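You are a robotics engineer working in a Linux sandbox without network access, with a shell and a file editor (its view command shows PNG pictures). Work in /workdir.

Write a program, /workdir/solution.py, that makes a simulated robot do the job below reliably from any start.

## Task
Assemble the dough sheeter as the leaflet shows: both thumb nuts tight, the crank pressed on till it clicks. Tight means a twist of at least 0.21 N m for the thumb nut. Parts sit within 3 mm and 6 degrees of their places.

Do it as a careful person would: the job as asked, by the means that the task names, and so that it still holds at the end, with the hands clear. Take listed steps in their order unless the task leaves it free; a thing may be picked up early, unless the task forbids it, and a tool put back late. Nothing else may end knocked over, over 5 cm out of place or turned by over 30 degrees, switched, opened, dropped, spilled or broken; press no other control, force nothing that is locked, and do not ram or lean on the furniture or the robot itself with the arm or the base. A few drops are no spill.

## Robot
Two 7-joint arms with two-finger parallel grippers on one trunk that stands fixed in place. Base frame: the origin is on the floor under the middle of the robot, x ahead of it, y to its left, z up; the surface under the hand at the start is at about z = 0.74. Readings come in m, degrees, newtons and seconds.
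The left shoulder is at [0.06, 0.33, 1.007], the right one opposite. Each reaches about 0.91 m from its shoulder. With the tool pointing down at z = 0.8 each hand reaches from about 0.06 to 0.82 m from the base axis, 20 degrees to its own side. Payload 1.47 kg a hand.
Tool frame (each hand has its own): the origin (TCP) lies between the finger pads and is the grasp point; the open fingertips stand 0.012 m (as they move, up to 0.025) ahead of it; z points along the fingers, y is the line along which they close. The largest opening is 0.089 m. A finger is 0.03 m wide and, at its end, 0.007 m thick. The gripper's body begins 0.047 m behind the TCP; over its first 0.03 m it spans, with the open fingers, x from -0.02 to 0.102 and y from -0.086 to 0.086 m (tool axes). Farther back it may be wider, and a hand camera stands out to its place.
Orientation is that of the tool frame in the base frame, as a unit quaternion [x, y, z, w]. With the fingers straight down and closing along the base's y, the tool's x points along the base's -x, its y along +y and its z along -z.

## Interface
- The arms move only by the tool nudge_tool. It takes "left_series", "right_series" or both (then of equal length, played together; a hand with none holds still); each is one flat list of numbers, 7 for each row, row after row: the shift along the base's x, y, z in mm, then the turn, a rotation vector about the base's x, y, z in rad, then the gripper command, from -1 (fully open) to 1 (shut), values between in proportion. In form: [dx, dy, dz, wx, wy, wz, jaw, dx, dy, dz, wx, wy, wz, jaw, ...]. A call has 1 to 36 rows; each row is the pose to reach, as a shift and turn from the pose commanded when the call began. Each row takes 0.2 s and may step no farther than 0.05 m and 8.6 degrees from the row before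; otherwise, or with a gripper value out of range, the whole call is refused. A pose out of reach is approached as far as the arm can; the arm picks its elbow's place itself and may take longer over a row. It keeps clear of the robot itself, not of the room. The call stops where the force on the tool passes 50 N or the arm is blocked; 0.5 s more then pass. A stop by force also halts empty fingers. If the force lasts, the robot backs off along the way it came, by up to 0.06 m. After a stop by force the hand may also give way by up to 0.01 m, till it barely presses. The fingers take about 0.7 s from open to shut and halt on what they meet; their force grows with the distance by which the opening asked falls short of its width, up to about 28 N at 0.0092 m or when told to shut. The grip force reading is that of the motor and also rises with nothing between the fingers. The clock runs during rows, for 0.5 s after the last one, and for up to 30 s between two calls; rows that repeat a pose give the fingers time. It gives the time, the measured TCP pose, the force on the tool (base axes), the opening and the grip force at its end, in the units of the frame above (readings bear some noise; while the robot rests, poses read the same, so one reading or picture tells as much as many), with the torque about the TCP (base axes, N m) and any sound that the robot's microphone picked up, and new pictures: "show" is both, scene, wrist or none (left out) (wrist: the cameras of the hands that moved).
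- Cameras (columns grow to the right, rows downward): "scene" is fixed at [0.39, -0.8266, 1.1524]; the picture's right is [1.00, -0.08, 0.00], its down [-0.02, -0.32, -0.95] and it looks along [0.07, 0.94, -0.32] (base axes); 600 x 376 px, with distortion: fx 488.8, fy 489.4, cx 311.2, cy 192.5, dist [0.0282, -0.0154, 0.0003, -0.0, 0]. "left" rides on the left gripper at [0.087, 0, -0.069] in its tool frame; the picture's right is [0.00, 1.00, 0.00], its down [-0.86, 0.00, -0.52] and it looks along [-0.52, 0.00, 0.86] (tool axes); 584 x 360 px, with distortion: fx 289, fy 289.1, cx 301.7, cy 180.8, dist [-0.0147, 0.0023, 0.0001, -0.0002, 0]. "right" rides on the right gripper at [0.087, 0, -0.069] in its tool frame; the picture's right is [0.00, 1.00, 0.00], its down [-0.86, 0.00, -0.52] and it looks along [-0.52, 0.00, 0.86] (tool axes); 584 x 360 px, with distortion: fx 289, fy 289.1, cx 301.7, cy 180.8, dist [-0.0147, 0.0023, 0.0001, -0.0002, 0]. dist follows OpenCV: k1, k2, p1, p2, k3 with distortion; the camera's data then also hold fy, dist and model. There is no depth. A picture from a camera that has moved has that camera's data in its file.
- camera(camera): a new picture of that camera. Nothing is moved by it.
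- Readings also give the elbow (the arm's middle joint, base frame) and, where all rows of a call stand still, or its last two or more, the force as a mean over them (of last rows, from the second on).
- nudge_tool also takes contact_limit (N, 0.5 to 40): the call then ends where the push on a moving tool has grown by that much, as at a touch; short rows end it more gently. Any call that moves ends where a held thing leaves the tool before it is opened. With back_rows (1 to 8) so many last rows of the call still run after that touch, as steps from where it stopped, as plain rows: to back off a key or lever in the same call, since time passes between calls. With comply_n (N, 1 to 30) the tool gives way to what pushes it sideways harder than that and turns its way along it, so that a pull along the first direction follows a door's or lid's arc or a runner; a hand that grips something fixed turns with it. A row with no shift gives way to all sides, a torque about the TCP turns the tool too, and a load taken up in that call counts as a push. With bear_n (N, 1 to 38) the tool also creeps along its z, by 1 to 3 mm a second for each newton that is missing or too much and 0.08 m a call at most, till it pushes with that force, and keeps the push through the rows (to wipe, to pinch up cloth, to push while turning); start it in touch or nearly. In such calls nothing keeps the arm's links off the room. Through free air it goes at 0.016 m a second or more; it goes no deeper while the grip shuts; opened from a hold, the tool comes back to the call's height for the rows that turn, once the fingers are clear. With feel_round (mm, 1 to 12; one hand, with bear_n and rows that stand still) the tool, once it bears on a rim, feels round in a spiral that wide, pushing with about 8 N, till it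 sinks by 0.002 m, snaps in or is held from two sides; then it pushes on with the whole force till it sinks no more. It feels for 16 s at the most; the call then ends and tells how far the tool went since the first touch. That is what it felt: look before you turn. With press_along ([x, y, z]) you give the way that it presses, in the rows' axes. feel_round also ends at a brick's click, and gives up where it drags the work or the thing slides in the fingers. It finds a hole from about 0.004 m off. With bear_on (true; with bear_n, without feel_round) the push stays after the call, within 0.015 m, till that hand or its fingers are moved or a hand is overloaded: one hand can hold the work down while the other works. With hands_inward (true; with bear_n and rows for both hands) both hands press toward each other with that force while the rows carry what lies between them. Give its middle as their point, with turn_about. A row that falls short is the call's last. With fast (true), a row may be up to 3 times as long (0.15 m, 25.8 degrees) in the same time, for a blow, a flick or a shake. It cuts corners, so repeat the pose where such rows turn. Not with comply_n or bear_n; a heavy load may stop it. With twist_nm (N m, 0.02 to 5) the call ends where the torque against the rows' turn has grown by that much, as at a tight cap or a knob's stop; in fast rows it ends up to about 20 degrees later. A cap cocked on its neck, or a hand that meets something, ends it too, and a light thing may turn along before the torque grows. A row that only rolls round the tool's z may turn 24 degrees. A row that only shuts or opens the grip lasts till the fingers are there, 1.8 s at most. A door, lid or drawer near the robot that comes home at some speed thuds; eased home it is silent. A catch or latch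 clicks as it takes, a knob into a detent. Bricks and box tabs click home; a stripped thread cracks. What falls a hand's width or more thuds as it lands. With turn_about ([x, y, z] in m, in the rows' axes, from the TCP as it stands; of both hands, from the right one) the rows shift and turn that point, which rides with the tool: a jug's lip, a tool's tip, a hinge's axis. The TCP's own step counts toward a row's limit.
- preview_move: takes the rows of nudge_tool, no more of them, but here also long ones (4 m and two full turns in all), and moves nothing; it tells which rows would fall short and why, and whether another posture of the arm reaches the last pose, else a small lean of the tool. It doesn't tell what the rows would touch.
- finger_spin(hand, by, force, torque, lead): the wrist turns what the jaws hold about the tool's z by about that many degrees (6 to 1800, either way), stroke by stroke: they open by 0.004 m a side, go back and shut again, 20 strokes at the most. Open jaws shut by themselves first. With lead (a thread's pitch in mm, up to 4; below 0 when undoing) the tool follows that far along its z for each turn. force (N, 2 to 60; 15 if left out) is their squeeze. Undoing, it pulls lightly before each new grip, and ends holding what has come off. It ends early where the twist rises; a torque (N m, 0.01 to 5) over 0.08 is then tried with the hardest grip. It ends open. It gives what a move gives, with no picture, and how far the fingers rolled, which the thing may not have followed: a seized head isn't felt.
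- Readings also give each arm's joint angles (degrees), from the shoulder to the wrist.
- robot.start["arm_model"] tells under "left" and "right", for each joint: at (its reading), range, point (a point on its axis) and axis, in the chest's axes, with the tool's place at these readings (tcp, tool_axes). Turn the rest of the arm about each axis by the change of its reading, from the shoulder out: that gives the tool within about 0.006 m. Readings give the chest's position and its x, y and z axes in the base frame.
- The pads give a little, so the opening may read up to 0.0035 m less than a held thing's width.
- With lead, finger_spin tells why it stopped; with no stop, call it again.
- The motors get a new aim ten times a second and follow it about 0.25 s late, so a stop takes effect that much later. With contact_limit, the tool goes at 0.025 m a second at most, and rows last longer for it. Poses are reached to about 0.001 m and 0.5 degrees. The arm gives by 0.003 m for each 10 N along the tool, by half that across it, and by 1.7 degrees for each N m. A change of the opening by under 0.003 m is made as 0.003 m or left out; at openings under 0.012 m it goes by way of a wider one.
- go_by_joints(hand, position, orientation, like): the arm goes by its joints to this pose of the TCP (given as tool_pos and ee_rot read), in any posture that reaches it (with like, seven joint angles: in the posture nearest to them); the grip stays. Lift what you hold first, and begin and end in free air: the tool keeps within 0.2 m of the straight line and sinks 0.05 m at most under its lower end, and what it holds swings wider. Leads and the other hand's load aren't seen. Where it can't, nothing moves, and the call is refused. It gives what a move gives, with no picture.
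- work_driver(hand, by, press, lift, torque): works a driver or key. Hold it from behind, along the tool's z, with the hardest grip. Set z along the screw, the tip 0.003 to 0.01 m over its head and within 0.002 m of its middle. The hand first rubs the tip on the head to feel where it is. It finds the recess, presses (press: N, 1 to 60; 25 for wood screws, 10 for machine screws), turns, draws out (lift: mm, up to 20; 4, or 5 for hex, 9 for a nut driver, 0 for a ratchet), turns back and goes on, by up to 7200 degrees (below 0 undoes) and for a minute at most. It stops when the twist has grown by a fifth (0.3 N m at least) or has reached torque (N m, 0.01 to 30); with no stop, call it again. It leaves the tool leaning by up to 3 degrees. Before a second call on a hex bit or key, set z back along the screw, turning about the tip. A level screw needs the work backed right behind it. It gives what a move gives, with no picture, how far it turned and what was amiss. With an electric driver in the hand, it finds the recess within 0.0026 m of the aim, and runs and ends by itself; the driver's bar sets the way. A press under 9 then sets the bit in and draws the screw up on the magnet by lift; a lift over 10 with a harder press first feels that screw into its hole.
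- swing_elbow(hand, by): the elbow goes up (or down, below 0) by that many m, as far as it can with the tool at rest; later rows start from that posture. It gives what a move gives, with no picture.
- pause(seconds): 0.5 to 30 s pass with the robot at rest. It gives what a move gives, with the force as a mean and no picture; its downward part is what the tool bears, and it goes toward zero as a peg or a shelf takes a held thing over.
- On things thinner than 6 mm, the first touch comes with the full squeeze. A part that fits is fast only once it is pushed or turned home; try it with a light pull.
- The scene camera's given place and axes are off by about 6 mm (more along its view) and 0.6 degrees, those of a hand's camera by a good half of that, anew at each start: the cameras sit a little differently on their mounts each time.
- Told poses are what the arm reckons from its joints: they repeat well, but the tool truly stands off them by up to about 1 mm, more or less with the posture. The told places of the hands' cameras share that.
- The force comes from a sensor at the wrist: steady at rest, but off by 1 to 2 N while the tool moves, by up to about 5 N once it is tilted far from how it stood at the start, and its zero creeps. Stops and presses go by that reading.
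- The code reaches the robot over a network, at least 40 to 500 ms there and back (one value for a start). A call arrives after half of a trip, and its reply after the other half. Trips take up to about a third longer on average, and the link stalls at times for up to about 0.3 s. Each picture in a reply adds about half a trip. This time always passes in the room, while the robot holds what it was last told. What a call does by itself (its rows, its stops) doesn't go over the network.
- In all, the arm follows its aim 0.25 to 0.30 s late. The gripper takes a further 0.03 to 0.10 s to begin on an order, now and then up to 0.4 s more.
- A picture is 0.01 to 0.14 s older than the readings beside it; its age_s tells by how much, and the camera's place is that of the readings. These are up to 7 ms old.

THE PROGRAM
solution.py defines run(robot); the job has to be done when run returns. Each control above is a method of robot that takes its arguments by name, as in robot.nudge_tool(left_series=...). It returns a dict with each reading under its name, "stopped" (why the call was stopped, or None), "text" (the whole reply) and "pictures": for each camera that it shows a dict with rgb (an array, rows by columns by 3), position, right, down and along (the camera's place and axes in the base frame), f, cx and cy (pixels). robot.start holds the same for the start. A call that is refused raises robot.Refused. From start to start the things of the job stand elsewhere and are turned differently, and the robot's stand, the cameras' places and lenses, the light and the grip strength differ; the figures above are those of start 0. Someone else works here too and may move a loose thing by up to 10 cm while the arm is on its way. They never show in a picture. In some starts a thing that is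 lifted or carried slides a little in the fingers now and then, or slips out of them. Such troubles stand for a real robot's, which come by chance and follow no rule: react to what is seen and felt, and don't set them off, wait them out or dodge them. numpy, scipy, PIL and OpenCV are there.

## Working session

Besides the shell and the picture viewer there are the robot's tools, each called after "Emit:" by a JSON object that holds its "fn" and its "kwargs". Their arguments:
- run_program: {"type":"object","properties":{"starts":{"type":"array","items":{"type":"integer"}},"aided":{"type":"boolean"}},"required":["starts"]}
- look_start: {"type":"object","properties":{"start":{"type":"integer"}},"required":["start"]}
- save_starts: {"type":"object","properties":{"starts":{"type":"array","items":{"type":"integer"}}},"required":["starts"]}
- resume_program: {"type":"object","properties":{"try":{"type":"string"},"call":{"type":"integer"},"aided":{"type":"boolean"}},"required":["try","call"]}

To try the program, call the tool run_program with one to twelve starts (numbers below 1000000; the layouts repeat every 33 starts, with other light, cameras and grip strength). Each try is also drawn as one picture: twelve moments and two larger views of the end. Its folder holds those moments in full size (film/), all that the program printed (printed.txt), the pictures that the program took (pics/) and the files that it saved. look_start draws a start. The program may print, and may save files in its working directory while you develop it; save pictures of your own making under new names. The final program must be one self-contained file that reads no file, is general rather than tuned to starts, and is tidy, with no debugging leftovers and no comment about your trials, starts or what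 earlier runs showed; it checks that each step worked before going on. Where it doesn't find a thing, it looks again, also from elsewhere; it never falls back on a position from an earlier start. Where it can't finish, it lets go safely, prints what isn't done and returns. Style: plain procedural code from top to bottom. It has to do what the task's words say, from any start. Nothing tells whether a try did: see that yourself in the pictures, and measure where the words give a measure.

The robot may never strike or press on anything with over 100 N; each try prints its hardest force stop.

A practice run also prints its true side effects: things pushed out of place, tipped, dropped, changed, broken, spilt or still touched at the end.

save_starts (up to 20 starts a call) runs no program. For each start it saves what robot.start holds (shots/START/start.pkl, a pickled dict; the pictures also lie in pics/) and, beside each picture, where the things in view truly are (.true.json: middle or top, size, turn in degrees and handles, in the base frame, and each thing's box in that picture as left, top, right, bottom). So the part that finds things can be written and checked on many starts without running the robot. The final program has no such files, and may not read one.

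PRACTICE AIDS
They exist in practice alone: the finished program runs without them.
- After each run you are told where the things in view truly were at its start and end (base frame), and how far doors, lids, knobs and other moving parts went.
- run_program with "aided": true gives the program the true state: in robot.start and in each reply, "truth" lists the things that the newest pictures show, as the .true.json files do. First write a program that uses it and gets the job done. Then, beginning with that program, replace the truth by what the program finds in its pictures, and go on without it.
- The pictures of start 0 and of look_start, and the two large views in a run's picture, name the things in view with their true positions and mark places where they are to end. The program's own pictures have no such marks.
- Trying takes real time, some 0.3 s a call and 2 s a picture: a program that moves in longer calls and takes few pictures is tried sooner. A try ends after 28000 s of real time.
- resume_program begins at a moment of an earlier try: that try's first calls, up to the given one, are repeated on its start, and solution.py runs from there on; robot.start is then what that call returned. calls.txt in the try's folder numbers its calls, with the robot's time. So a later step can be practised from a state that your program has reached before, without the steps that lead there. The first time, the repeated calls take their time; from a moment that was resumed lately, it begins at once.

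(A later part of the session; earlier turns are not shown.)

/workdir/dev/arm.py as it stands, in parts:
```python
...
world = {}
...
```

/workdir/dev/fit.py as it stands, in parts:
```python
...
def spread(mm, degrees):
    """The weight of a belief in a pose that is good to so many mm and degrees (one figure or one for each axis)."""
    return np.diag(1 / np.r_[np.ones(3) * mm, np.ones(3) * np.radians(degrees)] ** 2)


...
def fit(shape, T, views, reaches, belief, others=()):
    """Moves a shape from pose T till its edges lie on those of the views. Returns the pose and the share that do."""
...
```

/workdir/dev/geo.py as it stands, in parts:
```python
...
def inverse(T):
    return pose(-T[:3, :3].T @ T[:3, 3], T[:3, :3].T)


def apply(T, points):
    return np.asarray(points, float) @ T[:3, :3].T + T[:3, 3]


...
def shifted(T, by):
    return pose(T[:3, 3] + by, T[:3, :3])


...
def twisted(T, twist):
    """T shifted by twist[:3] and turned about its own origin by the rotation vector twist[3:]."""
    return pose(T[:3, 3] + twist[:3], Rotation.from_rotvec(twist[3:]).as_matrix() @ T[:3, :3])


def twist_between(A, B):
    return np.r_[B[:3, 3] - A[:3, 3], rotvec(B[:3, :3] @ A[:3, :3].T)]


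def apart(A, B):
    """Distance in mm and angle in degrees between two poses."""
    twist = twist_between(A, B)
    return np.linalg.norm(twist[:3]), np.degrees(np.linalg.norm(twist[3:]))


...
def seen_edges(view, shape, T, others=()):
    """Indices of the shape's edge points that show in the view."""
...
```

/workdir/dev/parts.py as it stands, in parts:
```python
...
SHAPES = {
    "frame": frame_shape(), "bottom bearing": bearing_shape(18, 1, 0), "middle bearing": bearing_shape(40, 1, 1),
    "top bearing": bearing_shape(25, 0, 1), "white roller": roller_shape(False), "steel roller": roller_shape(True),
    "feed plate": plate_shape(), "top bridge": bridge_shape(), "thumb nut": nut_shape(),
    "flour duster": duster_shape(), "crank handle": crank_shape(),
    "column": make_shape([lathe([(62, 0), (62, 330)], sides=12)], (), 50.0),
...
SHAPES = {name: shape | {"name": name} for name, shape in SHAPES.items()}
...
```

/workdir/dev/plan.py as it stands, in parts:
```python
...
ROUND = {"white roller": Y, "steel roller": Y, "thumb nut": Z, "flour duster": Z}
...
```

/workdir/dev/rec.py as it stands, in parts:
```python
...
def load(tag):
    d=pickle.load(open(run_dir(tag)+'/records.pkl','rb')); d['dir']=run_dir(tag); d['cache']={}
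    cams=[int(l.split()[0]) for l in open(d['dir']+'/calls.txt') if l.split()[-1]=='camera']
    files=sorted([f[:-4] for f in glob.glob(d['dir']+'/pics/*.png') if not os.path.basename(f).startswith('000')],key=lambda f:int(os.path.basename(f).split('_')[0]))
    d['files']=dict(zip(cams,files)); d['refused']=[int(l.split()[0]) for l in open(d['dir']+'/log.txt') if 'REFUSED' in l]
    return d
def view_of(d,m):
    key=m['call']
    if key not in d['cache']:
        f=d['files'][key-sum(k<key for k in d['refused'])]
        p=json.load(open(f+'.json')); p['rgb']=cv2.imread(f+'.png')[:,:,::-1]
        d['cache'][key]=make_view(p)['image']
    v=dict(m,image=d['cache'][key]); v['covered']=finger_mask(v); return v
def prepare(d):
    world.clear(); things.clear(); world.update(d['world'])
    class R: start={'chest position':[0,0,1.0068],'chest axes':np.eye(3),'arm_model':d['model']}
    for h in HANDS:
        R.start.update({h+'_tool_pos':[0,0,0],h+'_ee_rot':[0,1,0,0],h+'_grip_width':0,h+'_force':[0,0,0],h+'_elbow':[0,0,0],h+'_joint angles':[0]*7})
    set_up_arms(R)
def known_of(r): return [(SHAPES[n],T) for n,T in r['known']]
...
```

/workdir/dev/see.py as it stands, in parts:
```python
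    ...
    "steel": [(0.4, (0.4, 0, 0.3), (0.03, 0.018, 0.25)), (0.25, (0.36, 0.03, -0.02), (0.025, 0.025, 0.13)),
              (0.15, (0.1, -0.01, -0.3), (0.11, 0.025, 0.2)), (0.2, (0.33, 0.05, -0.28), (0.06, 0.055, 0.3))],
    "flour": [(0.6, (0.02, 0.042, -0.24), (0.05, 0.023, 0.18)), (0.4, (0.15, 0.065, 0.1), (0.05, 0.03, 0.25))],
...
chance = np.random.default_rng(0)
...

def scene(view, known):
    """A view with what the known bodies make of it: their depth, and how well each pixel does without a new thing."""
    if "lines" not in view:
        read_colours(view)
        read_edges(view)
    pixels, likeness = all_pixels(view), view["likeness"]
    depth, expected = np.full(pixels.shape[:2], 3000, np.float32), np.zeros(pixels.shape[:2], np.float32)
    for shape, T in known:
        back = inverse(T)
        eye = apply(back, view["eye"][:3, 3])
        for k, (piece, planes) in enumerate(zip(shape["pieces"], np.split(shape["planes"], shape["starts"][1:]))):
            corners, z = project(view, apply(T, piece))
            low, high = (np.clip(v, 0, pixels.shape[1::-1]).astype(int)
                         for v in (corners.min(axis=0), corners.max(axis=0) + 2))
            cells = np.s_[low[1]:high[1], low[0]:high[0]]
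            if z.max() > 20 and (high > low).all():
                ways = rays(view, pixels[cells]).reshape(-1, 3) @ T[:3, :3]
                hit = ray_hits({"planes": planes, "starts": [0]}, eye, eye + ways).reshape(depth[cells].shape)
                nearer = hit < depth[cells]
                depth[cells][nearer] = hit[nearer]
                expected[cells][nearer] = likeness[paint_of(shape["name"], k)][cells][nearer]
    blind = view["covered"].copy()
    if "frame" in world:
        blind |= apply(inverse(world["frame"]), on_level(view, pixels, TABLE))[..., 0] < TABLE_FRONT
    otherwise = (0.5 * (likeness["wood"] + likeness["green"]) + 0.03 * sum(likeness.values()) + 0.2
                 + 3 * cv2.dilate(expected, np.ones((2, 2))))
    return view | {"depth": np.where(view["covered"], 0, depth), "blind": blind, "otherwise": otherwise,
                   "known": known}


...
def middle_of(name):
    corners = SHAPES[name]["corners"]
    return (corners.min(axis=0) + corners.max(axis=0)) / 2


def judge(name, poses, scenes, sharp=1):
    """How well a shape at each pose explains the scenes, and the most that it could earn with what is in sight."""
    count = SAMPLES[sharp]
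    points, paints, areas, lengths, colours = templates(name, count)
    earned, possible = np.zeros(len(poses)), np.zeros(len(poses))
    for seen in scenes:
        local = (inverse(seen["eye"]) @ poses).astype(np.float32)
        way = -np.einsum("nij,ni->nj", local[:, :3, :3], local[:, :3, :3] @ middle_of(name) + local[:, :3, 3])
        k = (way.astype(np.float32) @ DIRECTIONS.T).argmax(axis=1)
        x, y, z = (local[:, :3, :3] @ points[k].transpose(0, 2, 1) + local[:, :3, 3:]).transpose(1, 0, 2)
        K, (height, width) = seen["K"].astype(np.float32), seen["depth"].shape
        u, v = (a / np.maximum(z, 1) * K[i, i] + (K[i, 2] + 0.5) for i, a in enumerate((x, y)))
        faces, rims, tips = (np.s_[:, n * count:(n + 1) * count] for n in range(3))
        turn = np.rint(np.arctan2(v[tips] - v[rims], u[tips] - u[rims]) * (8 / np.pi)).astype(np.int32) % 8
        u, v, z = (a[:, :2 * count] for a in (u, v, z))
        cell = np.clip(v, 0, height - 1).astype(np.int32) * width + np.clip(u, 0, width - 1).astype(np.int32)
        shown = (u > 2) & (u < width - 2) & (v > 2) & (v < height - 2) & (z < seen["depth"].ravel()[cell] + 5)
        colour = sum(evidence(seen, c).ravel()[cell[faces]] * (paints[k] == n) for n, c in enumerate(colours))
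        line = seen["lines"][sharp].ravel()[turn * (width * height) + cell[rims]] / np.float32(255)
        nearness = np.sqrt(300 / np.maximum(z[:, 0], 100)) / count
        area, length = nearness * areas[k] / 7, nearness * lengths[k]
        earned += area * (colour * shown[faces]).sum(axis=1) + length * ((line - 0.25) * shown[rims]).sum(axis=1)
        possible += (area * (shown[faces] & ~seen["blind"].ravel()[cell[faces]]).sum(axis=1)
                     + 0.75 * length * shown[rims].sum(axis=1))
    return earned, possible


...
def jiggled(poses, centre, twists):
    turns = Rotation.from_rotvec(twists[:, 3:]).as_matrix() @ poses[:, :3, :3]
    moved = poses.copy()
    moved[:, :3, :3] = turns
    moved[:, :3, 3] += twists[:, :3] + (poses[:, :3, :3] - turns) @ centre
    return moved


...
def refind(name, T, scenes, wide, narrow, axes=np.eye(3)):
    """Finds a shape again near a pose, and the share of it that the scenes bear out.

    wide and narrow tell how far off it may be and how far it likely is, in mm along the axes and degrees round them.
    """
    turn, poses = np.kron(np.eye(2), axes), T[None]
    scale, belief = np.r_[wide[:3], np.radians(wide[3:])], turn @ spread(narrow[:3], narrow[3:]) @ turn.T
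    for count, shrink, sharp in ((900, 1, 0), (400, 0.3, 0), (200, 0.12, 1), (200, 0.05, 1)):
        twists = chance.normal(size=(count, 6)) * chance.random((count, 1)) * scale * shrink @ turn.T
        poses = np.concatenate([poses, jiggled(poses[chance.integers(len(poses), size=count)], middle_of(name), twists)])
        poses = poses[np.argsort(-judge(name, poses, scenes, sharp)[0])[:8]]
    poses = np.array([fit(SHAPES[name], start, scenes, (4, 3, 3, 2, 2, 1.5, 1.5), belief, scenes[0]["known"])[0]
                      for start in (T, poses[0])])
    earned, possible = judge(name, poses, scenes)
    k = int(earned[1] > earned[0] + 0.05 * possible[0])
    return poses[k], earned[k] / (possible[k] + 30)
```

View /workdir/tmp/l.png

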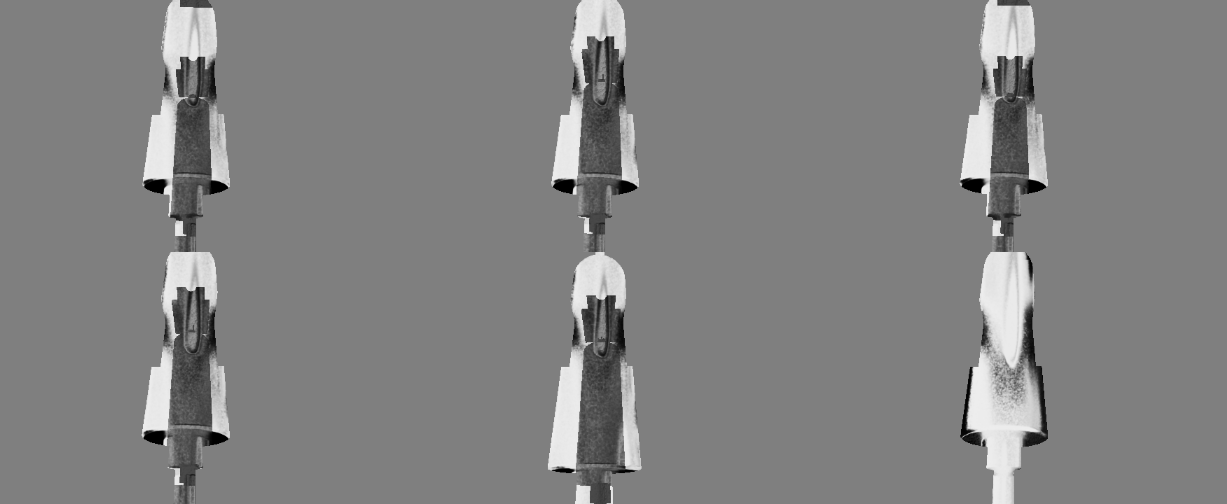

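```bash
cd /workdir/dev; export OMP_NUM_THREADS=1 OPENBLAS_NUM_THREADS=1; cat > r2.py <<'E'
from rec import *
np.set_printoptions(precision=1,suppress=True,linewidth=200)
d=load('17_67'); prepare(d)
fr=[r for r in d['records'] if r['name']=='frame' and r['kind']=='refind']
F0=[r for r in fr if r['views'][0]['call']==734][0]['frame']
for r in fr:
    c=r['views'][0]['call']
    if c<600 and c not in (85,96,155,316,547) or 812<c<1178 and c not in (885,891) or 1213<c<1379: continue
    m=r['views'][0]; v=view_of(d,m)
    if m['opening']>80 and c>1170: pass
    known=[(SHAPES[n],T if n in ('column','leaflet') or apart(T,m['tool'])[0]<60 else F0@inverse(r['frame'])@T) for n,T in r['known']]
    out=[]
    for T0 in (F0,shifted(F0,(0,4,0)),shifted(F0,(3,-7,0))):
        T,s=fit(SHAPES['frame'],T0,[v],(3,2.5,2,2,1.5,1.5),spread((1.2,1.2,1),(.15,.15,.3)),known)
        t=twist_between(F0,T); out.append(f"{s:.2f} {np.r_[t[:3],np.degrees(t[5])]}")
    print(c,len(seen_edges(v,SHAPES['frame'],F0,known)),' | '.join(out))
E
python3 r2.py
```

```text
85 885 0.50 [ 0.4 -0.6  0.4 -0.1] | 0.24 [ 0.5  3.6  0.5 -0.1] | 0.09 [ 3.3 -6.7  0.3  0. ]
96 725 0.44 [ 0.7 -0.1  0.3 -0.2] | 0.18 [ 0.7  3.8  0.1 -0.1] | 0.13 [ 3.5 -7.1  1.3 -0.2]
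155 324 0.61 [-0.5  0.3  0.2  0.1] | 0.38 [-0.5  4.   0.3  0.1] | 0.04 [ 2.6 -6.4 -0.4 -0.2]
316 343 0.63 [-0.4  0.4  0.6  0.2] | 0.38 [-0.4  4.1  0.6  0.1] | 0.04 [ 2.9 -6.7 -0.2 -0.1]
547 340 0.62 [-0.3  0.6  0.6  0.1] | 0.37 [-0.3  3.6  0.6  0.1] | 0.04 [ 3.1 -6.2 -0.4 -0.1]
637 560 0.48 [0.4 0.4 0.5 0.2] | 0.23 [0.2 4.1 0.2 0.2] | 0.10 [ 3.1 -6.7 -0.1 -0.3]
639 467 0.42 [0.2 0.3 0.8 0. ] | 0.22 [0.  4.  0.6 0. ] | 0.10 [ 3.4 -6.8 -0.2 -0.1]
647 536 0.43 [0.8 0.5 0.7 0.1] | 0.17 [0.5 4.3 0.3 0.1] | 0.07 [ 2.7 -7.  -0.8 -0.2]
691 598 0.38 [-0.  -0.4  0.2  0. ] | 0.16 [ 0.1  4.1  0.1 -0.1] | 0.14 [ 2.5 -6.4 -0.2 -0. ]
693 451 0.39 [-0.  -0.4 -0.  -0. ] | 0.17 [ 0.2  4.1  0.3 -0.1] | 0.10 [ 2.5 -7.2 -0.2 -0.2]
701 513 0.46 [ 0.  -0.4 -0.2 -0.2] | 0.20 [ 0.1  4.   0.  -0.1] | 0.14 [ 3.3 -7.  -0.5  0. ]
722 427 0.40 [-0.1  0.1 -0.2 -0.1] | 0.17 [-0.1  3.8 -0.   0. ] | 0.16 [ 2.8 -6.7  0.2  0.2]
724 330 0.36 [ 0.2 -0.2 -0.3 -0.1] | 0.14 [ 0.1  4.  -0.   0. ] | 0.21 [ 2.4 -7.2 -0.2 -0.2]
732 438 0.39 [-0.1 -0.1 -0.4 -0. ] | 0.17 [-0.1  3.9 -0.4  0.1] | 0.14 [ 2.9 -6.8 -0.2  0.3]
734 332 0.37 [ 0.3  0.1 -0.1 -0. ] | 0.15 [0.2 3.7 0.2 0.1] | 0.21 [ 2.7 -6.9 -0.2 -0.1]
751 520 0.39 [ 0.3 -0.1 -0.3 -0. ] | 0.15 [-0.2  3.4  0.2  0. ] | 0.13 [ 2.4 -6.4 -0.   0.1]
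769 0 0.00 [0. 0. 0. 0.] | 0.00 [0. 4. 0. 0.] | 0.05 [ 2.3 -7.  -0.2  0.1]
772 0 0.00 [0. 0. 0. 0.] | 0.00 [0. 4. 0. 0.] | 0.79 [ 2.6 -7.  -0.1  0. ]
774 22 0.71 [-0.3  0.   0.6 -0. ] | 0.64 [-0.3  4.   0.6 -0. ] | 0.08 [ 3.4 -7.3  0.1 -0. ]
781 15 0.65 [ 0.1  0.   0.  -0. ] | 0.64 [ 0.1  4.   0.  -0. ] | 0.01 [ 3.1 -7.   0.  -0. ]
783 50 0.61 [ 0.3  0.   0.6 -0. ] | 0.46 [ 0.2  4.   0.6 -0. ] | 0.02 [ 3. -7.  0.  0.]
785 46 0.61 [-0.2 -0.1  0.6 -0. ] | 0.52 [-0.2  3.9  0.6 -0. ] | 0.10 [ 3.6 -7.  -0.2 -0.1]
810 8 0.49 [-0.4 -0.  -0.   0. ] | 0.50 [-0.4  4.   0.   0. ] | 0.00 [ 3.1 -7.   0.  -0. ]
812 32 0.64 [-0.1 -0.   0.2 -0.1] | 0.50 [-0.1  4.   0.2  0. ] | 0.25 [ 3.5 -7.   0.3 -0.1]
885 2 0.00 [0. 0. 0. 0.] | 0.00 [0. 4. 0. 0.] | 0.00 [ 3. -7.  0.  0.]
891 0 0.00 [0. 0. 0. 0.] | 0.00 [0. 4. 0. 0.] | 0.00 [ 3. -7.  0.  0.]
1178 419 0.32 [-0.7  0.6  0.2  0. ] | 0.21 [-0.8  3.5 -0.1  0.1] | 0.09 [ 1.8 -7.1 -0.1  0.1]
1200 137 0.49 [ 0.  -0.1  0.2 -0.1] | 0.12 [ 0.1  4.1  0.1 -0. ] | 0.13 [ 3.1 -6.8  0.  -0. ]
1202 158 0.47 [ 0.  -0.3  0.1 -0.1] | 0.11 [ 0.   3.7 -0.  -0. ] | 0.18 [ 3.2 -7.5  0.  -0.1]
1210 98 0.46 [ 0.2 -0.5 -0.3 -0.1] | 0.27 [-0.6  4.   0.1  0. ] | 0.08 [ 2.5 -6.9  0.   0.1]
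1213 316 0.47 [ 0.1  0.2  0.6 -0.1] | 0.14 [-0.1  3.9 -0.   0.1] | 0.11 [ 3.  -7.7  0.1 -0. ]
1379 386 0.38 [0.2 0.4 0.2 0.1] | 0.27 [ 0.5  3.2 -0.4  0.1] | 0.07 [ 3.2 -7.   0.2 -0. ]
1387 418 0.36 [ 0.1  0.3 -0.1  0.1] | 0.30 [0.5 4.1 0.  0.1] | 0.11 [ 2.9 -6.  -0.4 -0.1]
1391 136 0.53 [ 0.4  0.5  0.2 -0. ] | 0.18 [ 0.4  4.   0.  -0. ] | 0.12 [ 3.4 -7.1 -0.2 -0.1]
1401 198 0.41 [0.5 0.3 0.3 0.1] | 0.11 [-0.2  3.5  0.2  0.1] | 0.08 [ 2.8 -6.6 -0.   0. ]
1404 408 0.37 [-0.3  0.3 -0.3  0.1] | 0.25 [0.6 4.1 0.3 0. ] | 0.10 [ 2.6 -6.8  0.2  0.2]
1408 142 0.46 [ 0.9  0.7  0.2 -0.1] | 0.15 [ 0.8  4.   0.2 -0.1] | 0.10 [ 3.6 -7.   0.1 -0. ]
1416 126 0.40 [ 0.4  0.2 -0.1 -0. ] | 0.15 [-0.1  3.3  0.1 -0. ] | 0.11 [ 2.8 -7.3 -0.1  0. ]
1438 320 0.47 [ 0.3  0.3 -0.1 -0.2] | 0.35 [ 0.3  2.8 -0.2 -0.1] | 0.09 [ 3.6 -6.6 -0.2  0.1]
1440 335 0.45 [ 0.4  0.1 -0.2 -0.2] | 0.34 [ 0.4  2.7 -0.3 -0.1] | 0.09 [ 3.4 -6.2 -0.1  0.1]
1447 131 0.35 [ 0.1  0.2 -0.   0. ] | 0.23 [ 0.2  4.2 -0.   0. ] | 0.05 [ 2.3 -7.3  0.1 -0. ]
1449 112 0.28 [ 0.   0.2 -0.1 -0.1] | 0.23 [-0.   4.1 -0.  -0. ] | 0.03 [ 2.6 -7.1  0.1 -0. ]
1457 71 0.36 [-0.   0.6 -0.2 -0. ] | 0.30 [-0.5  2.9  0.3  0. ] | 0.04 [ 3.1 -7.   0.   0. ]
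1461 104 0.71 [ 0.1 -0.4  0.1 -0. ] | 0.12 [ 0.1  3.8 -0.1  0. ] | 0.12 [ 3.  -6.5 -0.1  0. ]
1471 128 0.60 [-0.1 -0.4  0.1 -0.1] | 0.08 [ 0.2  4.1 -0.   0. ] | 0.14 [ 3.1 -6.8 -0.1  0. ]
1490 371 0.35 [ 0.4  0.5 -0.5 -0.2] | 0.20 [-0.5  4.7 -1.1 -0. ] | 0.14 [ 2.7 -6.8  0.5 -0.2]
1492 305 0.35 [ 0.7 -0.2  0.1 -0.2] | 0.21 [ 0.8  3.1 -0.  -0.2] | 0.10 [ 2.6 -6.7  0.1  0.1]
1508 426 0.09 [-0.  -0.  -0.1  0.3] | 0.08 [ 0.1  4.1 -0.3  0.3] | 0.11 [ 2.8 -7.6 -0.1  0.2]
1511 389 0.27 [ 0.3  0.9 -0.6 -0. ] | 0.42 [ 0.4  5.7  0.2 -0.1] | 0.15 [ 2.1 -7.   0.4  0.1]
```

```bash
cd /workdir/dev; export OMP_NUM_THREADS=1 OPENBLAS_NUM_THREADS=1; python3 - <<'E'
s=open('see.py').read()
s=s.replace('''def scene(view, known):
    """A view with what the known bodies make of it: their depth, and how well each pixel does without a new thing."""''','''def scene(view, known, favour=3.0):
    """A view with what the known bodies make of it: their depth, and how well each pixel does without a new thing.

    favour tells how much they are preferred where a new thing would have the same colour.
    """''')
s=s.replace("+ 3 * cv2.dilate(expected","+ favour * cv2.dilate(expected")
s=s.replace('''(0.15, (0.1, -0.01, -0.3), (0.11, 0.025, 0.2)), (0.2, (0.33, 0.05, -0.28), (0.06, 0.055, 0.3))],''','''(0.15, (0.1, -0.01, -0.3), (0.11, 0.025, 0.2)), (0.2, (0.33, 0.05, -0.28), (0.06, 0.055, 0.3)),
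              (0.03, (0.33, 0.03, -0.9), (0.04, 0.025, 0.35))],''')
old=s[s.index("    poses = np.array([fit(SHAPES[name], start, scenes, (4, 3, 3"):]
new='''    poses, on_edges = zip(*(fit(SHAPES[name], start, scenes, (4, 3, 3, 2, 2, 1.5, 1.5), belief, scenes[0]["known"])
                            for start in (T, poses[0])))
    earned, possible = judge(name, np.array(poses), scenes)
    shares = (earned / (possible.max() + 30) + on_edges) / 2
    k = int(shares[1] > shares[0] + 0.04)
    DBG[:] = [earned / (possible.max() + 30), on_edges, poses]
    return poses[k], shares[k]
DBG = []
'''
s=s.replace(old,new)
open('see.py','w').write(s)
E
cat > r3.py <<'E'
from rec import *
import see
np.set_printoptions(precision=1,suppress=True,linewidth=200)
tag=sys.argv[1]; lo,hi=int(sys.argv[2]),int(sys.argv[3])
d=load(tag); prepare(d)
for r in d['records']:
    c=r['views'][-1]['call']
    if r['kind']!='refind' or r['name']=='frame' or not lo<=c<=hi: continue
    world['frame']=r['frame']
    kind='hand' if len(r['args'])==3 else {5:'pre',3:'seat' if r['args'][0][2]==14 else 'insp',2:'seat'}[r['args'][0][0]]
    if kind=='insp': continue
    sc=[scene(view_of(d,m),known_of(r),0.7) for m in r['views']]
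    T,s=refind(r['name'],r['start'],sc,*r['args'])
    j,e,P=see.DBG; t=twist_between(r['start'],P[1]); u=twist_between(r['pose'],T)
    print(c,kind,r['name'][:9],f"old {r['share']:.2f} new {s:.2f} | {j[0]:.2f} {e[0]:.2f} | {j[1]:.2f} {e[1]:.2f}",np.r_[t[:3],np.degrees(t[3:])], 'CHANGED' if np.linalg.norm(u[:3])>1.5 else '','WIDE' if T is P[1] else '')
E
python3 r3.py 17_67 0 900
```

```text
77 pre bottom be old 0.54 new 0.54 | 0.54 0.54 | 0.55 0.54 [ 0.8  0.1  0.2 -0.2 -0.1 -0.4]  
85 hand bottom be old 0.63 new 0.61 | 0.63 0.60 | 0.63 0.59 [ 0.4 -0.1  0.6  0.1  0.2 -0.1]  
87 hand bottom be old 0.58 new 0.58 | 0.58 0.58 | 0.58 0.57 [ 0.2  0.   0.1 -0.   0.1 -0. ]  
96 seat bottom be old 0.17 new 0.40 | 0.18 0.62 | 0.17 0.61 [ 0.4  0.  -0.3 -0.3  0.2  1.8]  
100 seat bottom be old 0.23 new 0.42 | 0.24 0.61 | 0.24 0.59 [ 0.3 -0.  -0.4 -0.   0.9  1.7]  
116 pre bottom be old 0.59 new 0.59 | 0.59 0.59 | 0.59 0.59 [ 0.1  0.1  0.1  0.   0.  -0.4]  
123 hand bottom be old 0.62 new 0.62 | 0.62 0.62 | 0.62 0.63 [-0.1  0.1  0.3  0.1  0.3  0. ]  
125 hand bottom be old 0.60 new 0.61 | 0.60 0.62 | 0.60 0.64 [-0.2  0.  -0.1  0.   0.3  0. ]  
134 seat bottom be old 0.25 new 0.47 | 0.25 0.68 | 0.26 0.56 [-0.2 -0.1 -0.9 -1.6  0.3  1.6]  
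137 seat bottom be old 0.35 new 0.51 | 0.35 0.66 | 0.35 0.64 [ 0.2  0.2 -0.7  0.1  0.8  0.5]  
147 pre white rol old 0.61 new 0.55 | 0.62 0.35 | 0.65 0.46 [ 0.3 -0.1  1.2 -0.2 -0.1 -0.4] CHANGED WIDE
155 hand white rol old 0.58 new 0.51 | 0.49 0.29 | 0.59 0.43 [-0.1  3.   1.5 -0.1  0.  -0. ]  WIDE
159 hand white rol old 0.58 new 0.51 | 0.59 0.43 | 0.59 0.31 [ 0.1  0.7 -0.5 -0.8 -0.  -0.1]  
161 hand white rol old 0.59 new 0.54 | 0.59 0.49 | 0.59 0.48 [-0.  0.  0. -0. -0. -0.]  
170 seat white rol old 0.50 new 0.47 | 0.49 0.46 | 0.55 0.43 [ 0.7 -1.8 -2.9 -1.3 -5.9 -0.1]  
183 pre middle be old 0.57 new 0.58 | 0.58 0.58 | 0.58 0.58 [-0.2 -0.1  0.1 -0.   0.  -0.4]  
192 hand middle be old 0.56 new 0.53 | 0.57 0.49 | 0.57 0.49 [ 0.2 -0.1 -0.3 -0.1 -0.1  0. ]  
194 hand middle be old 0.59 new 0.55 | 0.60 0.50 | 0.60 0.50 [ 0.2 -0.   0.1 -0.  -0.   0. ]  
203 seat middle be old 0.19 new 0.34 | 0.20 0.48 | 0.21 0.39 [ 0.3 -0.1 -0.7  0.5 -0.9  0.6]  
206 seat middle be old 0.30 new 0.43 | 0.32 0.53 | 0.32 0.53 [-0.1 -0.1 -0.8  0.6 -0.2 -0. ]  
248 pre middle be old 0.32 new 0.35 | 0.32 0.39 | 0.36 0.35 [ 1.   0.7  0.2 -0.  -0.4 -0.9]  
256 hand middle be old 0.50 new 0.62 | 0.10 0.06 | 0.55 0.68 [-2.8 -1.8  2.3 -1.1  2.2  0. ]  WIDE
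277 pre middle be old 0.55 new 0.56 | 0.56 0.55 | 0.57 0.54 [ 0.   0.4  0.5 -0.2 -0.1  0.2]  
284 hand middle be old 0.50 new 0.53 | 0.50 0.56 | 0.33 0.31 [-2.   0.3 -1.8 -0.3 -5.3  0.1]  
286 hand middle be old 0.46 new 0.51 | 0.42 0.60 | 0.32 0.37 [-1.5  0.   0.  -0.1 -8.8 -0. ]  
295 seat middle be old 0.22 new 0.35 | 0.18 0.51 | 0.16 0.50 [ 0.8 -0.2  0.1 -0.5  0.7 -0.5]  
298 seat middle be old 0.36 new 0.48 | 0.39 0.57 | 0.39 0.57 [ 0.3 -0.2 -0.4 -0.4  0.2 -0.5]  
308 pre steel rol old 0.42 new 0.41 | 0.45 0.37 | 0.45 0.38 [-0.4 -0.2  0.3 -0.1 -0.  -0.2]  
316 hand steel rol old 0.15 new 0.37 | 0.35 0.40 | 0.37 0.21 [-0.1 -8.3 -0.1  0.2  0.   0.1]  
318 hand steel rol old 0.12 new 0.39 | 0.31 0.47 | 0.36 0.17 [ -0.1  -9.   -6.9 -12.8  -0.    0.3]  
322 hand steel rol old 0.40 new 0.39 | 0.37 0.40 | 0.46 0.11 [ -0.2 -11.4 -16.6 -15.8  -0.    0.3] CHANGED 
337 pre steel rol old 0.38 new 0.36 | 0.41 0.31 | 0.42 0.34 [ 0.2 -1.4  0.5 -0.1  0.3 -0.1]  
345 hand steel rol old 0.17 new 0.35 | 0.31 0.40 | 0.36 0.12 [ -0.1  -8.6  -6.9 -11.9   0.    0.2]  
347 hand steel rol old 0.11 new 0.38 | 0.30 0.46 | 0.34 0.18 [ -0.2  -8.3  -6.9 -15.8   0.    0.3]  
366 pre steel rol old 0.41 new 0.34 | 0.39 0.29 | 0.44 0.26 [ 0.2 -4.4 -0.2  0.8  0.   0.1] CHANGED 
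374 hand steel rol old 0.17 new 0.28 | 0.33 0.24 | 0.40 0.14 [  0.1  -2.3  -9.3 -13.2  -0.   -0.1]  
376 hand steel rol old 0.14 new 0.31 | 0.32 0.31 | 0.37 0.15 [ -0.2  -2.2  -8.9 -12.5   0.    0.2]  
380 hand steel rol old 0.43 new 0.34 | 0.38 0.30 | 0.50 0.13 [ -0.1  -2.9 -13.2 -12.9  -0.2   0.1] CHANGED 
395 pre steel rol old 0.40 new 0.38 | 0.43 0.34 | 0.43 0.41 [-0.3 -0.2  0.8 -0.2  0.1 -0.4]  
403 hand steel rol old 0.15 new 0.35 | 0.30 0.41 | 0.38 0.14 [  0.   -9.8 -11.2 -15.6  -0.1   0.2]  
407 hand steel rol old 0.42 new 0.36 | 0.32 0.39 | 0.46 0.11 [ -0.  -10.6 -12.5 -11.6  -0.2  -0.1] CHANGED 
422 pre steel rol old 0.39 new 0.36 | 0.42 0.31 | 0.42 0.36 [-0.1  0.   0.3 -0.9  0.4 -0.3]  
445 pre steel rol old 0.40 new 0.38 | 0.43 0.34 | 0.43 0.37 [-0.1  0.1  0.8 -0.4 -0.  -0.1]  
453 hand steel rol old 0.15 new 0.28 | 0.30 0.26 | 0.36 0.12 [  0.1  -5.9 -16.4 -14.7  -0.    0.1]  
455 hand steel rol old 0.10 new 0.30 | 0.30 0.30 | 0.38 0.19 [  0.   -3.3  -5.5 -10.   -0.   -0.1]  
459 hand steel rol old 0.38 new 0.31 | 0.36 0.26 | 0.46 0.11 [ -0.   -7.8 -12.3 -11.3  -0.    0.1] CHANGED 
474 pre steel rol old 0.39 new 0.41 | 0.42 0.39 | 0.42 0.39 [-0.3  0.7  0.3 -0.3  0.   0. ]  
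487 pre steel rol old 0.50 new 0.53 | 0.53 0.54 | 0.53 0.54 [ 0.3 -0.2  0.3 -0.2 -0.1  0.1]  
503 pre steel rol old 0.36 new 0.40 | 0.39 0.41 | 0.40 0.42 [ 0.1 -0.1  0.2 -0.2  0.4 -0.6]  
511 hand steel rol old 0.16 new 0.37 | 0.31 0.44 | 0.38 0.14 [ -0.1  -9.8 -12.  -18.2  -0.    0.1]  
513 hand steel rol old 0.09 new 0.37 | 0.29 0.45 | 0.35 0.12 [ -0.   -6.9  -5.2 -14.5  -0.1  -0.2]  
517 hand steel rol old 0.42 new 0.37 | 0.29 0.45 | 0.39 0.15 [  0.8  -9.9  -9.8 -12.   -0.9  -0.1] CHANGED 
537 pre steel rol old 0.40 new 0.44 | 0.43 0.37 | 0.46 0.43 [-0.2 -0.9  0.2 -0.7  0.1  0.4]  WIDE
545 hand steel rol old 0.19 new 0.35 | 0.31 0.38 | 0.41 0.21 [ 0.2 -2.7 -5.5 -4.5 -0.  -0.1]  
547 hand steel rol old 0.16 new 0.43 | 0.32 0.55 | 0.35 0.19 [ 0.1 -2.3 -3.1 -4.4 -0.  -0.3]  
555 seat steel rol old 0.04 new 0.35 | 0.25 0.45 | 0.28 0.45 [-0.1 -0.  -0.7 -0.3  9.2  0.1]  
558 seat steel rol old 0.22 new 0.40 | 0.37 0.43 | 0.37 0.43 [-0.1 -0.1 -0.9 -0.4  0.1  0.1]  
569 pre top beari old 0.59 new 0.59 | 0.59 0.59 | 0.59 0.60 [-0.1 -0.8  0.3 -0.2 -0.5 -0.6]  
576 hand top beari old 0.60 new 0.57 | 0.60 0.53 | 0.61 0.52 [ 0.3 -0.1  0.1  0.   0.4 -0.1]  
578 hand top beari old 0.62 new 0.58 | 0.62 0.55 | 0.62 0.53 [ 0.1 -0.  -0.1 -0.1  0.2 -0.2]  
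586 seat top beari old 0.43 new 0.52 | 0.43 0.62 | 0.42 0.59 [-0.5 -0.2 -0.4 -0.7 -0.5 -0.4]  
598 pre top beari old 0.48 new 0.57 | 0.49 0.64 | 0.48 0.60 [ 0.7  0.   0.1  0.1 -0.  -0.4]  
607 hand top beari old 0.54 new 0.66 | 0.57 0.75 | 0.56 0.72 [ 0.4 -0.1 -0.2  0.   0.   0. ]  
630 pre top beari old 0.62 new 0.65 | 0.65 0.65 | 0.66 0.65 [ 0.2  0.8  0.3 -0.2 -0.6  0.1]  
637 hand top beari old 0.55 new 0.53 | 0.56 0.51 | 0.56 0.51 [ 0.1  0.1  0.4  0.  -0.1 -0.1]  
639 hand top beari old 0.53 new 0.50 | 0.54 0.46 | 0.51 0.44 [0.5 0.  0.4 0.  2.8 0. ]  
647 seat top beari old 0.42 new 0.51 | 0.43 0.58 | 0.42 0.61 [-0.7  0.1 -0.1  0.7  1.  -0.5]  
660 pre thumb nut old 0.55 new 0.54 | 0.57 0.52 | 0.61 0.49 [ 0.   0.  -1.  -0.  -0.2  6.2]  
668 hand thumb nut old 0.62 new 0.56 | 0.62 0.50 | 0.62 0.42 [-0.6 -1.1 -1.4  1.6 -0.9  0. ]  
683 pre feed plat old 0.64 new 0.60 | 0.67 0.53 | 0.66 0.52 [-0.5 -0.1  0.2  0.   0.1  0.2]  
691 hand feed plat old 0.22 new 0.49 | 0.43 0.55 | 0.39 0.33 [-8.2  0.  -3.5 -0.   9.3  0.2]  
693 hand feed plat old 0.39 new 0.57 | 0.56 0.58 | 0.56 0.57 [ 0.5  0.1  0.5  0.2  0.  -0.1]  
701 seat feed plat old 0.66 new 0.71 | 0.73 0.68 | 0.73 0.68 [-0.1  0.6  0.4 -0.3  0.5  0.2]  
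713 pre feed plat old 0.66 new 0.54 | 0.67 0.41 | 0.67 0.39 [ 0.2  0.2  0.1  0.2  0.3 -0.1]  
722 hand feed plat old 0.33 new 0.50 | 0.49 0.51 | 0.46 0.33 [ 2.3  0.1 -3.5  0.2 -2.3 -0. ]  
724 hand feed plat old 0.42 new 0.54 | 0.55 0.53 | 0.53 0.37 [ 1.8  0.2 -2.1  0.3 -1.7  0.1]  
732 hand feed plat old 0.33 new 0.51 | 0.51 0.51 | 0.51 0.51 [-0.3  0.3  0.2  0.   0.4  0. ]  
734 hand feed plat old 0.42 new 0.55 | 0.55 0.55 | 0.54 0.37 [ 2.3  0.4 -2.7  0.  -2.1  0. ]  
751 seat feed plat old 0.63 new 0.66 | 0.68 0.64 | 0.68 0.64 [ 0.2  0.6  0.9 -0.1 -0.1 -0.1]  
762 pre top bridg old 0.64 new 0.59 | 0.64 0.54 | 0.63 0.54 [-0.3 -0.1 -0.1 -0.   0.4  0.1]  
769 hand top bridg old 0.45 new 0.48 | 0.30 0.07 | 0.53 0.43 [ 0.1 -0.3 -7.8  0.4 -0.  -0.1]  WIDE
772 hand top bridg old 0.45 new 0.47 | 0.52 0.42 | 0.52 0.37 [-0.  -0.4 -0.2  0.3 -0.  -0. ]  
774 hand top bridg old 0.46 new 0.47 | 0.53 0.40 | 0.53 0.37 [ 0.1 -0.5 -0.2  0.2 -0.1  0.1]  
781 hand top bridg old 0.47 new 0.48 | 0.54 0.43 | 0.53 0.36 [-0.1 -0.3 -0.1  0.2 -0.1 -0.1]  
783 hand top bridg old 0.42 new 0.46 | 0.50 0.42 | 0.50 0.33 [-0.  -0.5 -0.3  0.  -0.  -0. ]  
785 hand top bridg old 0.47 new 0.48 | 0.54 0.41 | 0.53 0.35 [-0.  -0.5 -0.3  0.3 -0.  -0.1]  
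810 hand top bridg old 0.48 new 0.46 | 0.53 0.38 | 0.54 0.41 [ 0.1 -0.5  0.5  2.   0.1  0.1]  
812 hand top bridg old 0.46 new 0.44 | 0.52 0.36 | 0.53 0.40 [ 0.1 -0.8  0.2  0.3 -0.  -0.1]  
862 hand top bridg old 0.59 new 0.50 | 0.48 0.10 | 0.57 0.42 [ 0.   0.9  0.4  5.4 -0.2 -0. ]  WIDE
877 pre top bridg old 0.73 new 0.64 | 0.73 0.56 | 0.73 0.55 [0.4 0.3 0.1 0.1 0.3 0.1]  
885 hand top bridg old 0.43 new 0.47 | 0.50 0.34 | 0.50 0.44 [-0.1 -0.2 -1.5 -0.6 -0.1 -0.1]  WIDE
887 hand top bridg old 0.43 new 0.45 | 0.42 0.47 | 0.45 0.09 [ 0.1  6.2 -8.4 16.8  0.2  0.1]  
889 hand top bridg old 0.40 new 0.44 | 0.43 0.46 | 0.49 0.13 [ 0.2  5.5 -3.7  5.  -0.   0.2]  
891 hand top bridg old 0.40 new 0.47 | 0.49 0.46 | 0.49 0.46 [-0.   0.1 -0.  -0.  -0.  -0. ]  
893 hand top bridg old 0.40 new 0.44 | 0.44 0.45 | 0.49 0.14 [-0.   5.3 -3.4  4.6 -0.1 -0. ]  
```

```bash
cd /workdir/dev; export OMP_NUM_THREADS=1 OPENBLAS_NUM_THREADS=1; python3 - <<'E'
s=open('see.py').read()
s=s.replace('def judge(name, poses, scenes, sharp=1):','def judge(name, poses, scenes, sharp=1, paint=1.0):')
s=s.replace("area, length = nearness * areas[k] / 7,","area, length = nearness * areas[k] * paint / 7,")
old=s[s.index("    turn, poses = np.kron(np.eye(2), axes), T[None]"):]
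new='''    turn, starts = np.kron(np.eye(2), axes), [T]
    scale, belief = np.r_[wide[:3], np.radians(wide[3:])], turn @ spread(narrow[:3], narrow[3:]) @ turn.T
    for paint in (1.0, 0.12):
        poses = T[None]
        for count, shrink, sharp in ((900, 1, 0), (400, 0.3, 0), (200, 0.12, 1), (200, 0.05, 1)):
            twists = chance.normal(size=(count, 6)) * chance.random((count, 1)) * scale * shrink @ turn.T
            parents = poses[chance.integers(len(poses), size=count)]
            poses = np.concatenate([poses, jiggled(parents, middle_of(name), twists)])
            poses = poses[np.argsort(-judge(name, poses, scenes, sharp, paint)[0])[:8]]
        starts.append(poses[0])
    poses, on_edges = zip(*(fit(SHAPES[name], start, scenes, (4, 3, 3, 2, 2, 1.5, 1.5), belief, scenes[0]["known"])
                            for start in starts))
    earned, possible = judge(name, np.array(poses), scenes)
    shares = (earned / (possible.max() + 30) + on_edges) / 2
    k = (shares + (0.04, 0, 0)).argmax()
    DBG[:] = [earned / (possible.max() + 30), on_edges, poses]
    return poses[k], shares[k]
DBG = []
'''
s=s.replace(old,new)
open('see.py','w').write(s)
E
cat > r4.py <<'E'
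from rec import *
import see,time
np.set_printoptions(precision=1,suppress=True,linewidth=200)
tag=sys.argv[1]; calls=[int(c) for c in sys.argv[2:]]
d=load(tag); prepare(d); rng=np.random.default_rng(1); tot=bad=0; t0=time.time()
for r in d['records']:
    c=r['views'][-1]['call']
    if r['kind']!='refind' or r['name']=='frame' or c not in calls or len(r['args'])!=3: continue
    world['frame']=r['frame']
    sc=[scene(view_of(d,m),known_of(r),0.7) for m in r['views']]; tool=r['views'][0]['tool']
    T0,s0=refind(r['name'],r['start'],sc,*r['args']); out=[]
    for k in range(6):
        tw=np.r_[rng.uniform(-8,8),0,rng.uniform(-8,8),0,np.radians(rng.uniform(-12,12))*(k%2),0]
        S=tool@twisted(np.eye(4),tw)@inverse(tool)@T0
        T,s=refind(r['name'],S,sc,*r['args'])
        c0=middle_of(r['name']); e=np.linalg.norm(apply(T,c0)-apply(T0,c0)); a=apart(T,T0)[1]
        if r['name'] in ROUND: a=np.degrees(np.arccos(min(1,(T[:3,:3]@ROUND[r['name']])@(T0[:3,:3]@ROUND[r['name']]))))
        ok=e<1.5 and a<2.5; tot+=1; bad+=not ok
        out.append(f"{'ok' if ok else 'BAD'} {e:.1f}/{a:.0f} {s:.2f}")
    print(c,r['name'][:9],f'{s0:.2f} |',' | '.join(out))
print(bad,tot,(time.time()-t0)/tot)
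E
python3 r4.py 17_67 85 125 159 192 286 316 345 511 547 576 639 668 693 722 734 772 783 891 1200 1440 1490 1540
```

```text
85 bottom be 0.61 | ok 0.1/0 0.57 | ok 0.2/0 0.60 | ok 0.4/0 0.60 | ok 0.3/0 0.61 | ok 0.0/0 0.61 | ok 0.1/0 0.62
125 bottom be 0.61 | ok 0.0/0 0.61 | ok 0.8/0 0.59 | ok 0.0/0 0.55 | ok 0.0/0 0.61 | ok 0.0/0 0.61 | ok 0.1/0 0.54
159 white rol 0.51 | ok 0.0/0 0.51 | ok 0.0/0 0.51 | ok 0.0/0 0.51 | ok 0.0/0 0.51 | ok 0.0/0 0.50 | ok 0.0/0 0.51
192 middle be 0.53 | ok 0.0/0 0.53 | ok 0.0/0 0.49 | ok 0.0/0 0.53 | ok 0.0/0 0.50 | ok 0.0/0 0.53 | ok 0.0/0 0.53
286 middle be 0.52 | ok 0.0/0 0.51 | BAD 14.2/40 0.34 | ok 0.0/0 0.51 | BAD 7.7/4 0.34 | ok 0.0/0 0.53 | BAD 1.4/9 0.34
316 steel rol 0.36 | ok 0.1/0 0.35 | BAD 8.3/16 0.26 | BAD 6.2/1 0.27 | ok 0.1/0 0.35 | ok 0.0/0 0.36 | BAD 6.4/15 0.26
345 steel rol 0.35 | ok 0.2/0 0.36 | ok 0.2/0 0.35 | ok 0.2/0 0.35 | ok 0.1/0 0.34 | ok 0.2/0 0.35 | ok 0.2/0 0.34
511 steel rol 0.38 | ok 0.1/0 0.38 | ok 0.1/0 0.38 | ok 0.1/0 0.38 | ok 0.0/0 0.37 | ok 0.0/0 0.36 | ok 0.0/0 0.36
547 steel rol 0.43 | ok 0.1/0 0.44 | BAD 3.4/4 0.30 | BAD 7.2/0 0.28 | ok 0.6/1 0.33 | ok 0.0/0 0.44 | ok 1.0/0 0.43
576 top beari 0.57 | ok 0.1/0 0.55 | ok 0.1/0 0.55 | ok 0.1/0 0.56 | ok 0.2/0 0.56 | ok 0.3/0 0.56 | ok 0.1/0 0.55
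639 top beari 0.49 | BAD 0.4/3 0.48 | BAD 0.7/4 0.49 | BAD 0.7/4 0.48 | BAD 0.6/3 0.48 | BAD 0.4/4 0.48 | BAD 0.4/4 0.50
668 thumb nut 0.56 | ok 0.6/1 0.58 | ok 0.9/0 0.55 | ok 0.8/1 0.58 | BAD 3.0/1 0.50 | BAD 1.8/2 0.58 | ok 0.5/1 0.58
693 feed plat 0.57 | ok 0.3/0 0.58 | ok 0.4/0 0.58 | ok 0.2/0 0.55 | ok 0.3/0 0.58 | ok 0.1/0 0.55 | ok 0.1/0 0.57
722 feed plat 0.50 | ok 0.3/0 0.50 | ok 0.2/0 0.50 | ok 0.2/0 0.50 | ok 0.2/0 0.50 | ok 0.3/0 0.51 | ok 0.2/0 0.50
734 feed plat 0.55 | ok 0.1/0 0.55 | ok 0.1/0 0.55 | ok 0.1/0 0.56 | ok 0.2/0 0.55 | ok 0.1/0 0.55 | ok 0.2/0 0.54
772 top bridg 0.47 | ok 0.0/0 0.47 | ok 0.7/0 0.45 | ok 0.0/0 0.48 | ok 0.0/0 0.43 | ok 0.0/0 0.47 | ok 0.5/0 0.40
783 top bridg 0.46 | ok 0.0/0 0.46 | ok 0.7/0 0.38 | ok 0.0/0 0.43 | ok 0.0/0 0.46 | BAD 3.6/0 0.38 | ok 0.1/0 0.42
891 top bridg 0.47 | ok 0.0/0 0.48 | ok 0.0/0 0.42 | ok 0.0/0 0.45 | ok 0.0/0 0.44 | ok 0.0/0 0.44 | BAD 2.7/1 0.29
1200 thumb nut 0.53 | BAD 3.2/3 0.54 | ok 0.4/2 0.52 | BAD 1.7/2 0.52 | BAD 1.5/3 0.55 | BAD 1.4/3 0.55 | ok 1.1/2 0.54
1440 thumb nut 0.47 | BAD 2.3/2 0.49 | ok 0.9/1 0.48 | BAD 6.2/1 0.39 | BAD 2.3/2 0.49 | ok 0.6/1 0.46 | BAD 2.0/2 0.49
1490 crank han 0.57 | ok 1.2/2 0.58 | BAD 4.8/10 0.57 | ok 1.2/2 0.58 | BAD 3.0/6 0.57 | ok 0.6/1 0.59 | ok 1.3/2 0.59
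1540 flour dus 0.50 | ok 0.1/0 0.50 | ok 0.1/0 0.49 | ok 0.1/0 0.50 | ok 0.1/0 0.50 | ok 0.1/0 0.50 | ok 0.1/0 0.52
28 132 0.13482326991630322
```

```bash
cd /workdir/dev; export OMP_NUM_THREADS=1 OPENBLAS_NUM_THREADS=1; python3 - <<'E'
s=open('see.py').read()
old=s[s.index("    turn, starts = np.kron(np.eye(2), axes), [T]"):]
new='''    turn, shape, known = np.kron(np.eye(2), axes), SHAPES[name], scenes[0]["known"]
    scale, belief = np.r_[wide[:3], np.radians(wide[3:])], turn @ spread(narrow[:3], narrow[3:]) @ turn.T
    starts = [T, fit(shape, T, scenes, (12, 10, 8, 6), belief / 4, known)[0]]
    for paint in (1.0, 0.3, 0.1):
        poses = T[None]
        for count, shrink, sharp in ((1500, 1, 0), (500, 0.3, 0), (300, 0.12, 0), (200, 0.05, 1)):
            twists = chance.normal(size=(count, 6)) * chance.random((count, 1)) ** 0.5 * scale * shrink @ turn.T
            parents = poses[chance.integers(len(poses), size=count)]
            poses = np.concatenate([poses, jiggled(parents, middle_of(name), twists)])
            poses = poses[np.argsort(-judge(name, poses, scenes, sharp, paint)[0])[:10]]
        starts.append(poses[0])
    poses, on_edges = zip(*(fit(shape, start, scenes, (4, 3, 3, 2, 2, 1.5, 1.5), belief, known) for start in starts))
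    earned, possible = judge(name, np.array(poses), scenes)
    shares = (earned / (possible.max() + 30) + on_edges) / 2
    k = (shares - [min(0.07, 0.02 * apart(poses[0], other)[0]) for other in poses]).argmax()
    DBG[:] = [earned / (possible.max() + 30), on_edges, poses]
    return poses[k], shares[k]
DBG = []
'''
s=s.replace(old,new)
open('see.py','w').write(s)
E
python3 r4.py 17_67 85 125 159 192 286 316 345 511 547 576 639 668 693 722 734 772 783 891 1200 1440 1490 1540; python3 rec.py 17_67 1200 1440 1490 639 286 668
```

```text
85 bottom be 0.61 | ok 0.0/0 0.58 | ok 0.3/0 0.60 | ok 0.2/0 0.60 | ok 0.1/0 0.60 | ok 0.1/0 0.60 | ok 0.1/0 0.62
125 bottom be 0.62 | ok 0.0/0 0.62 | ok 0.1/0 0.62 | ok 0.0/0 0.56 | ok 0.1/0 0.62 | ok 0.0/0 0.62 | ok 0.2/0 0.56
159 white rol 0.51 | ok 0.0/0 0.51 | ok 0.0/0 0.51 | ok 0.0/0 0.51 | ok 0.0/0 0.51 | ok 0.0/0 0.48 | ok 0.0/0 0.51
192 middle be 0.53 | ok 0.0/0 0.53 | ok 0.1/0 0.49 | ok 0.0/0 0.53 | ok 0.1/0 0.51 | ok 0.0/0 0.53 | ok 0.0/0 0.53
286 middle be 0.52 | ok 0.0/0 0.50 | BAD 3.5/36 0.35 | ok 0.0/0 0.47 | ok 0.0/0 0.49 | ok 0.1/0 0.51 | BAD 2.1/36 0.38
316 steel rol 0.36 | BAD 7.3/2 0.25 | BAD 9.3/2 0.22 | BAD 6.1/0 0.30 | BAD 2.4/2 0.26 | BAD 6.2/0 0.23 | BAD 8.6/16 0.27
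345 steel rol 0.35 | ok 0.1/0 0.36 | ok 0.0/0 0.36 | ok 0.5/0 0.31 | ok 0.1/0 0.35 | ok 0.1/0 0.35 | ok 0.1/0 0.35
511 steel rol 0.37 | BAD 9.2/14 0.27 | ok 0.0/0 0.37 | ok 0.0/0 0.37 | ok 0.0/0 0.38 | BAD 2.6/0 0.28 | BAD 9.3/14 0.25
547 steel rol 0.44 | ok 1.0/0 0.44 | BAD 1.6/3 0.30 | BAD 7.2/0 0.28 | BAD 4.2/4 0.30 | BAD 3.7/0 0.32 | BAD 4.9/6 0.29
576 top beari 0.57 | ok 0.1/0 0.56 | ok 0.1/0 0.53 | ok 0.1/0 0.57 | ok 0.1/0 0.57 | ok 0.0/0 0.57 | ok 0.0/0 0.55
639 top beari 0.51 | ok 0.4/0 0.50 | BAD 0.4/3 0.48 | BAD 0.5/3 0.48 | BAD 0.4/3 0.47 | ok 0.2/0 0.49 | ok 0.1/0 0.50
668 thumb nut 0.57 | BAD 2.4/1 0.52 | ok 1.0/0 0.56 | ok 0.8/1 0.58 | BAD 7.2/4 0.47 | BAD 3.1/1 0.51 | ok 0.3/0 0.58
693 feed plat 0.57 | ok 0.2/0 0.55 | ok 0.1/0 0.57 | ok 0.2/0 0.58 | ok 0.2/0 0.55 | ok 0.2/0 0.57 | ok 0.2/0 0.57
722 feed plat 0.53 | ok 0.1/0 0.52 | ok 0.1/0 0.52 | ok 0.1/0 0.53 | ok 0.1/0 0.53 | ok 0.1/0 0.53 | ok 0.1/0 0.53
734 feed plat 0.55 | ok 0.2/0 0.54 | ok 0.2/0 0.54 | ok 0.2/0 0.54 | ok 0.1/0 0.55 | ok 0.2/0 0.54 | ok 0.2/0 0.54
772 top bridg 0.47 | ok 0.5/0 0.44 | ok 0.0/0 0.46 | ok 0.0/0 0.47 | ok 0.0/0 0.43 | ok 0.0/0 0.47 | ok 0.0/0 0.45
783 top bridg 0.46 | ok 0.7/0 0.38 | ok 0.0/0 0.45 | ok 0.0/0 0.43 | ok 0.0/0 0.46 | ok 0.8/0 0.45 | ok 0.0/0 0.46
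891 top bridg 0.40 | ok 0.0/0 0.44 | ok 0.0/0 0.42 | ok 0.0/0 0.48 | ok 0.0/0 0.43 | ok 0.0/0 0.45 | ok 0.0/0 0.40
1200 thumb nut 0.53 | BAD 3.9/4 0.52 | BAD 4.1/4 0.50 | BAD 4.4/5 0.49 | BAD 1.8/2 0.51 | ok 0.4/1 0.53 | ok 0.4/1 0.53
1440 thumb nut 0.46 | BAD 2.4/2 0.50 | ok 0.9/1 0.47 | BAD 6.2/1 0.39 | BAD 2.4/2 0.48 | BAD 4.1/4 0.43 | ok 1.0/2 0.47
1490 crank han 0.58 | ok 0.7/1 0.59 | ok 0.7/1 0.56 | ok 0.1/0 0.60 | ok 0.7/1 0.59 | ok 0.7/1 0.59 | BAD 4.3/9 0.59
1540 flour dus 0.51 | ok 0.1/0 0.50 | ok 0.1/0 0.49 | ok 0.1/0 0.50 | ok 0.1/0 0.51 | ok 0.1/0 0.50 | ok 0.1/0 0.50
31 132 0.16302922277739554
```

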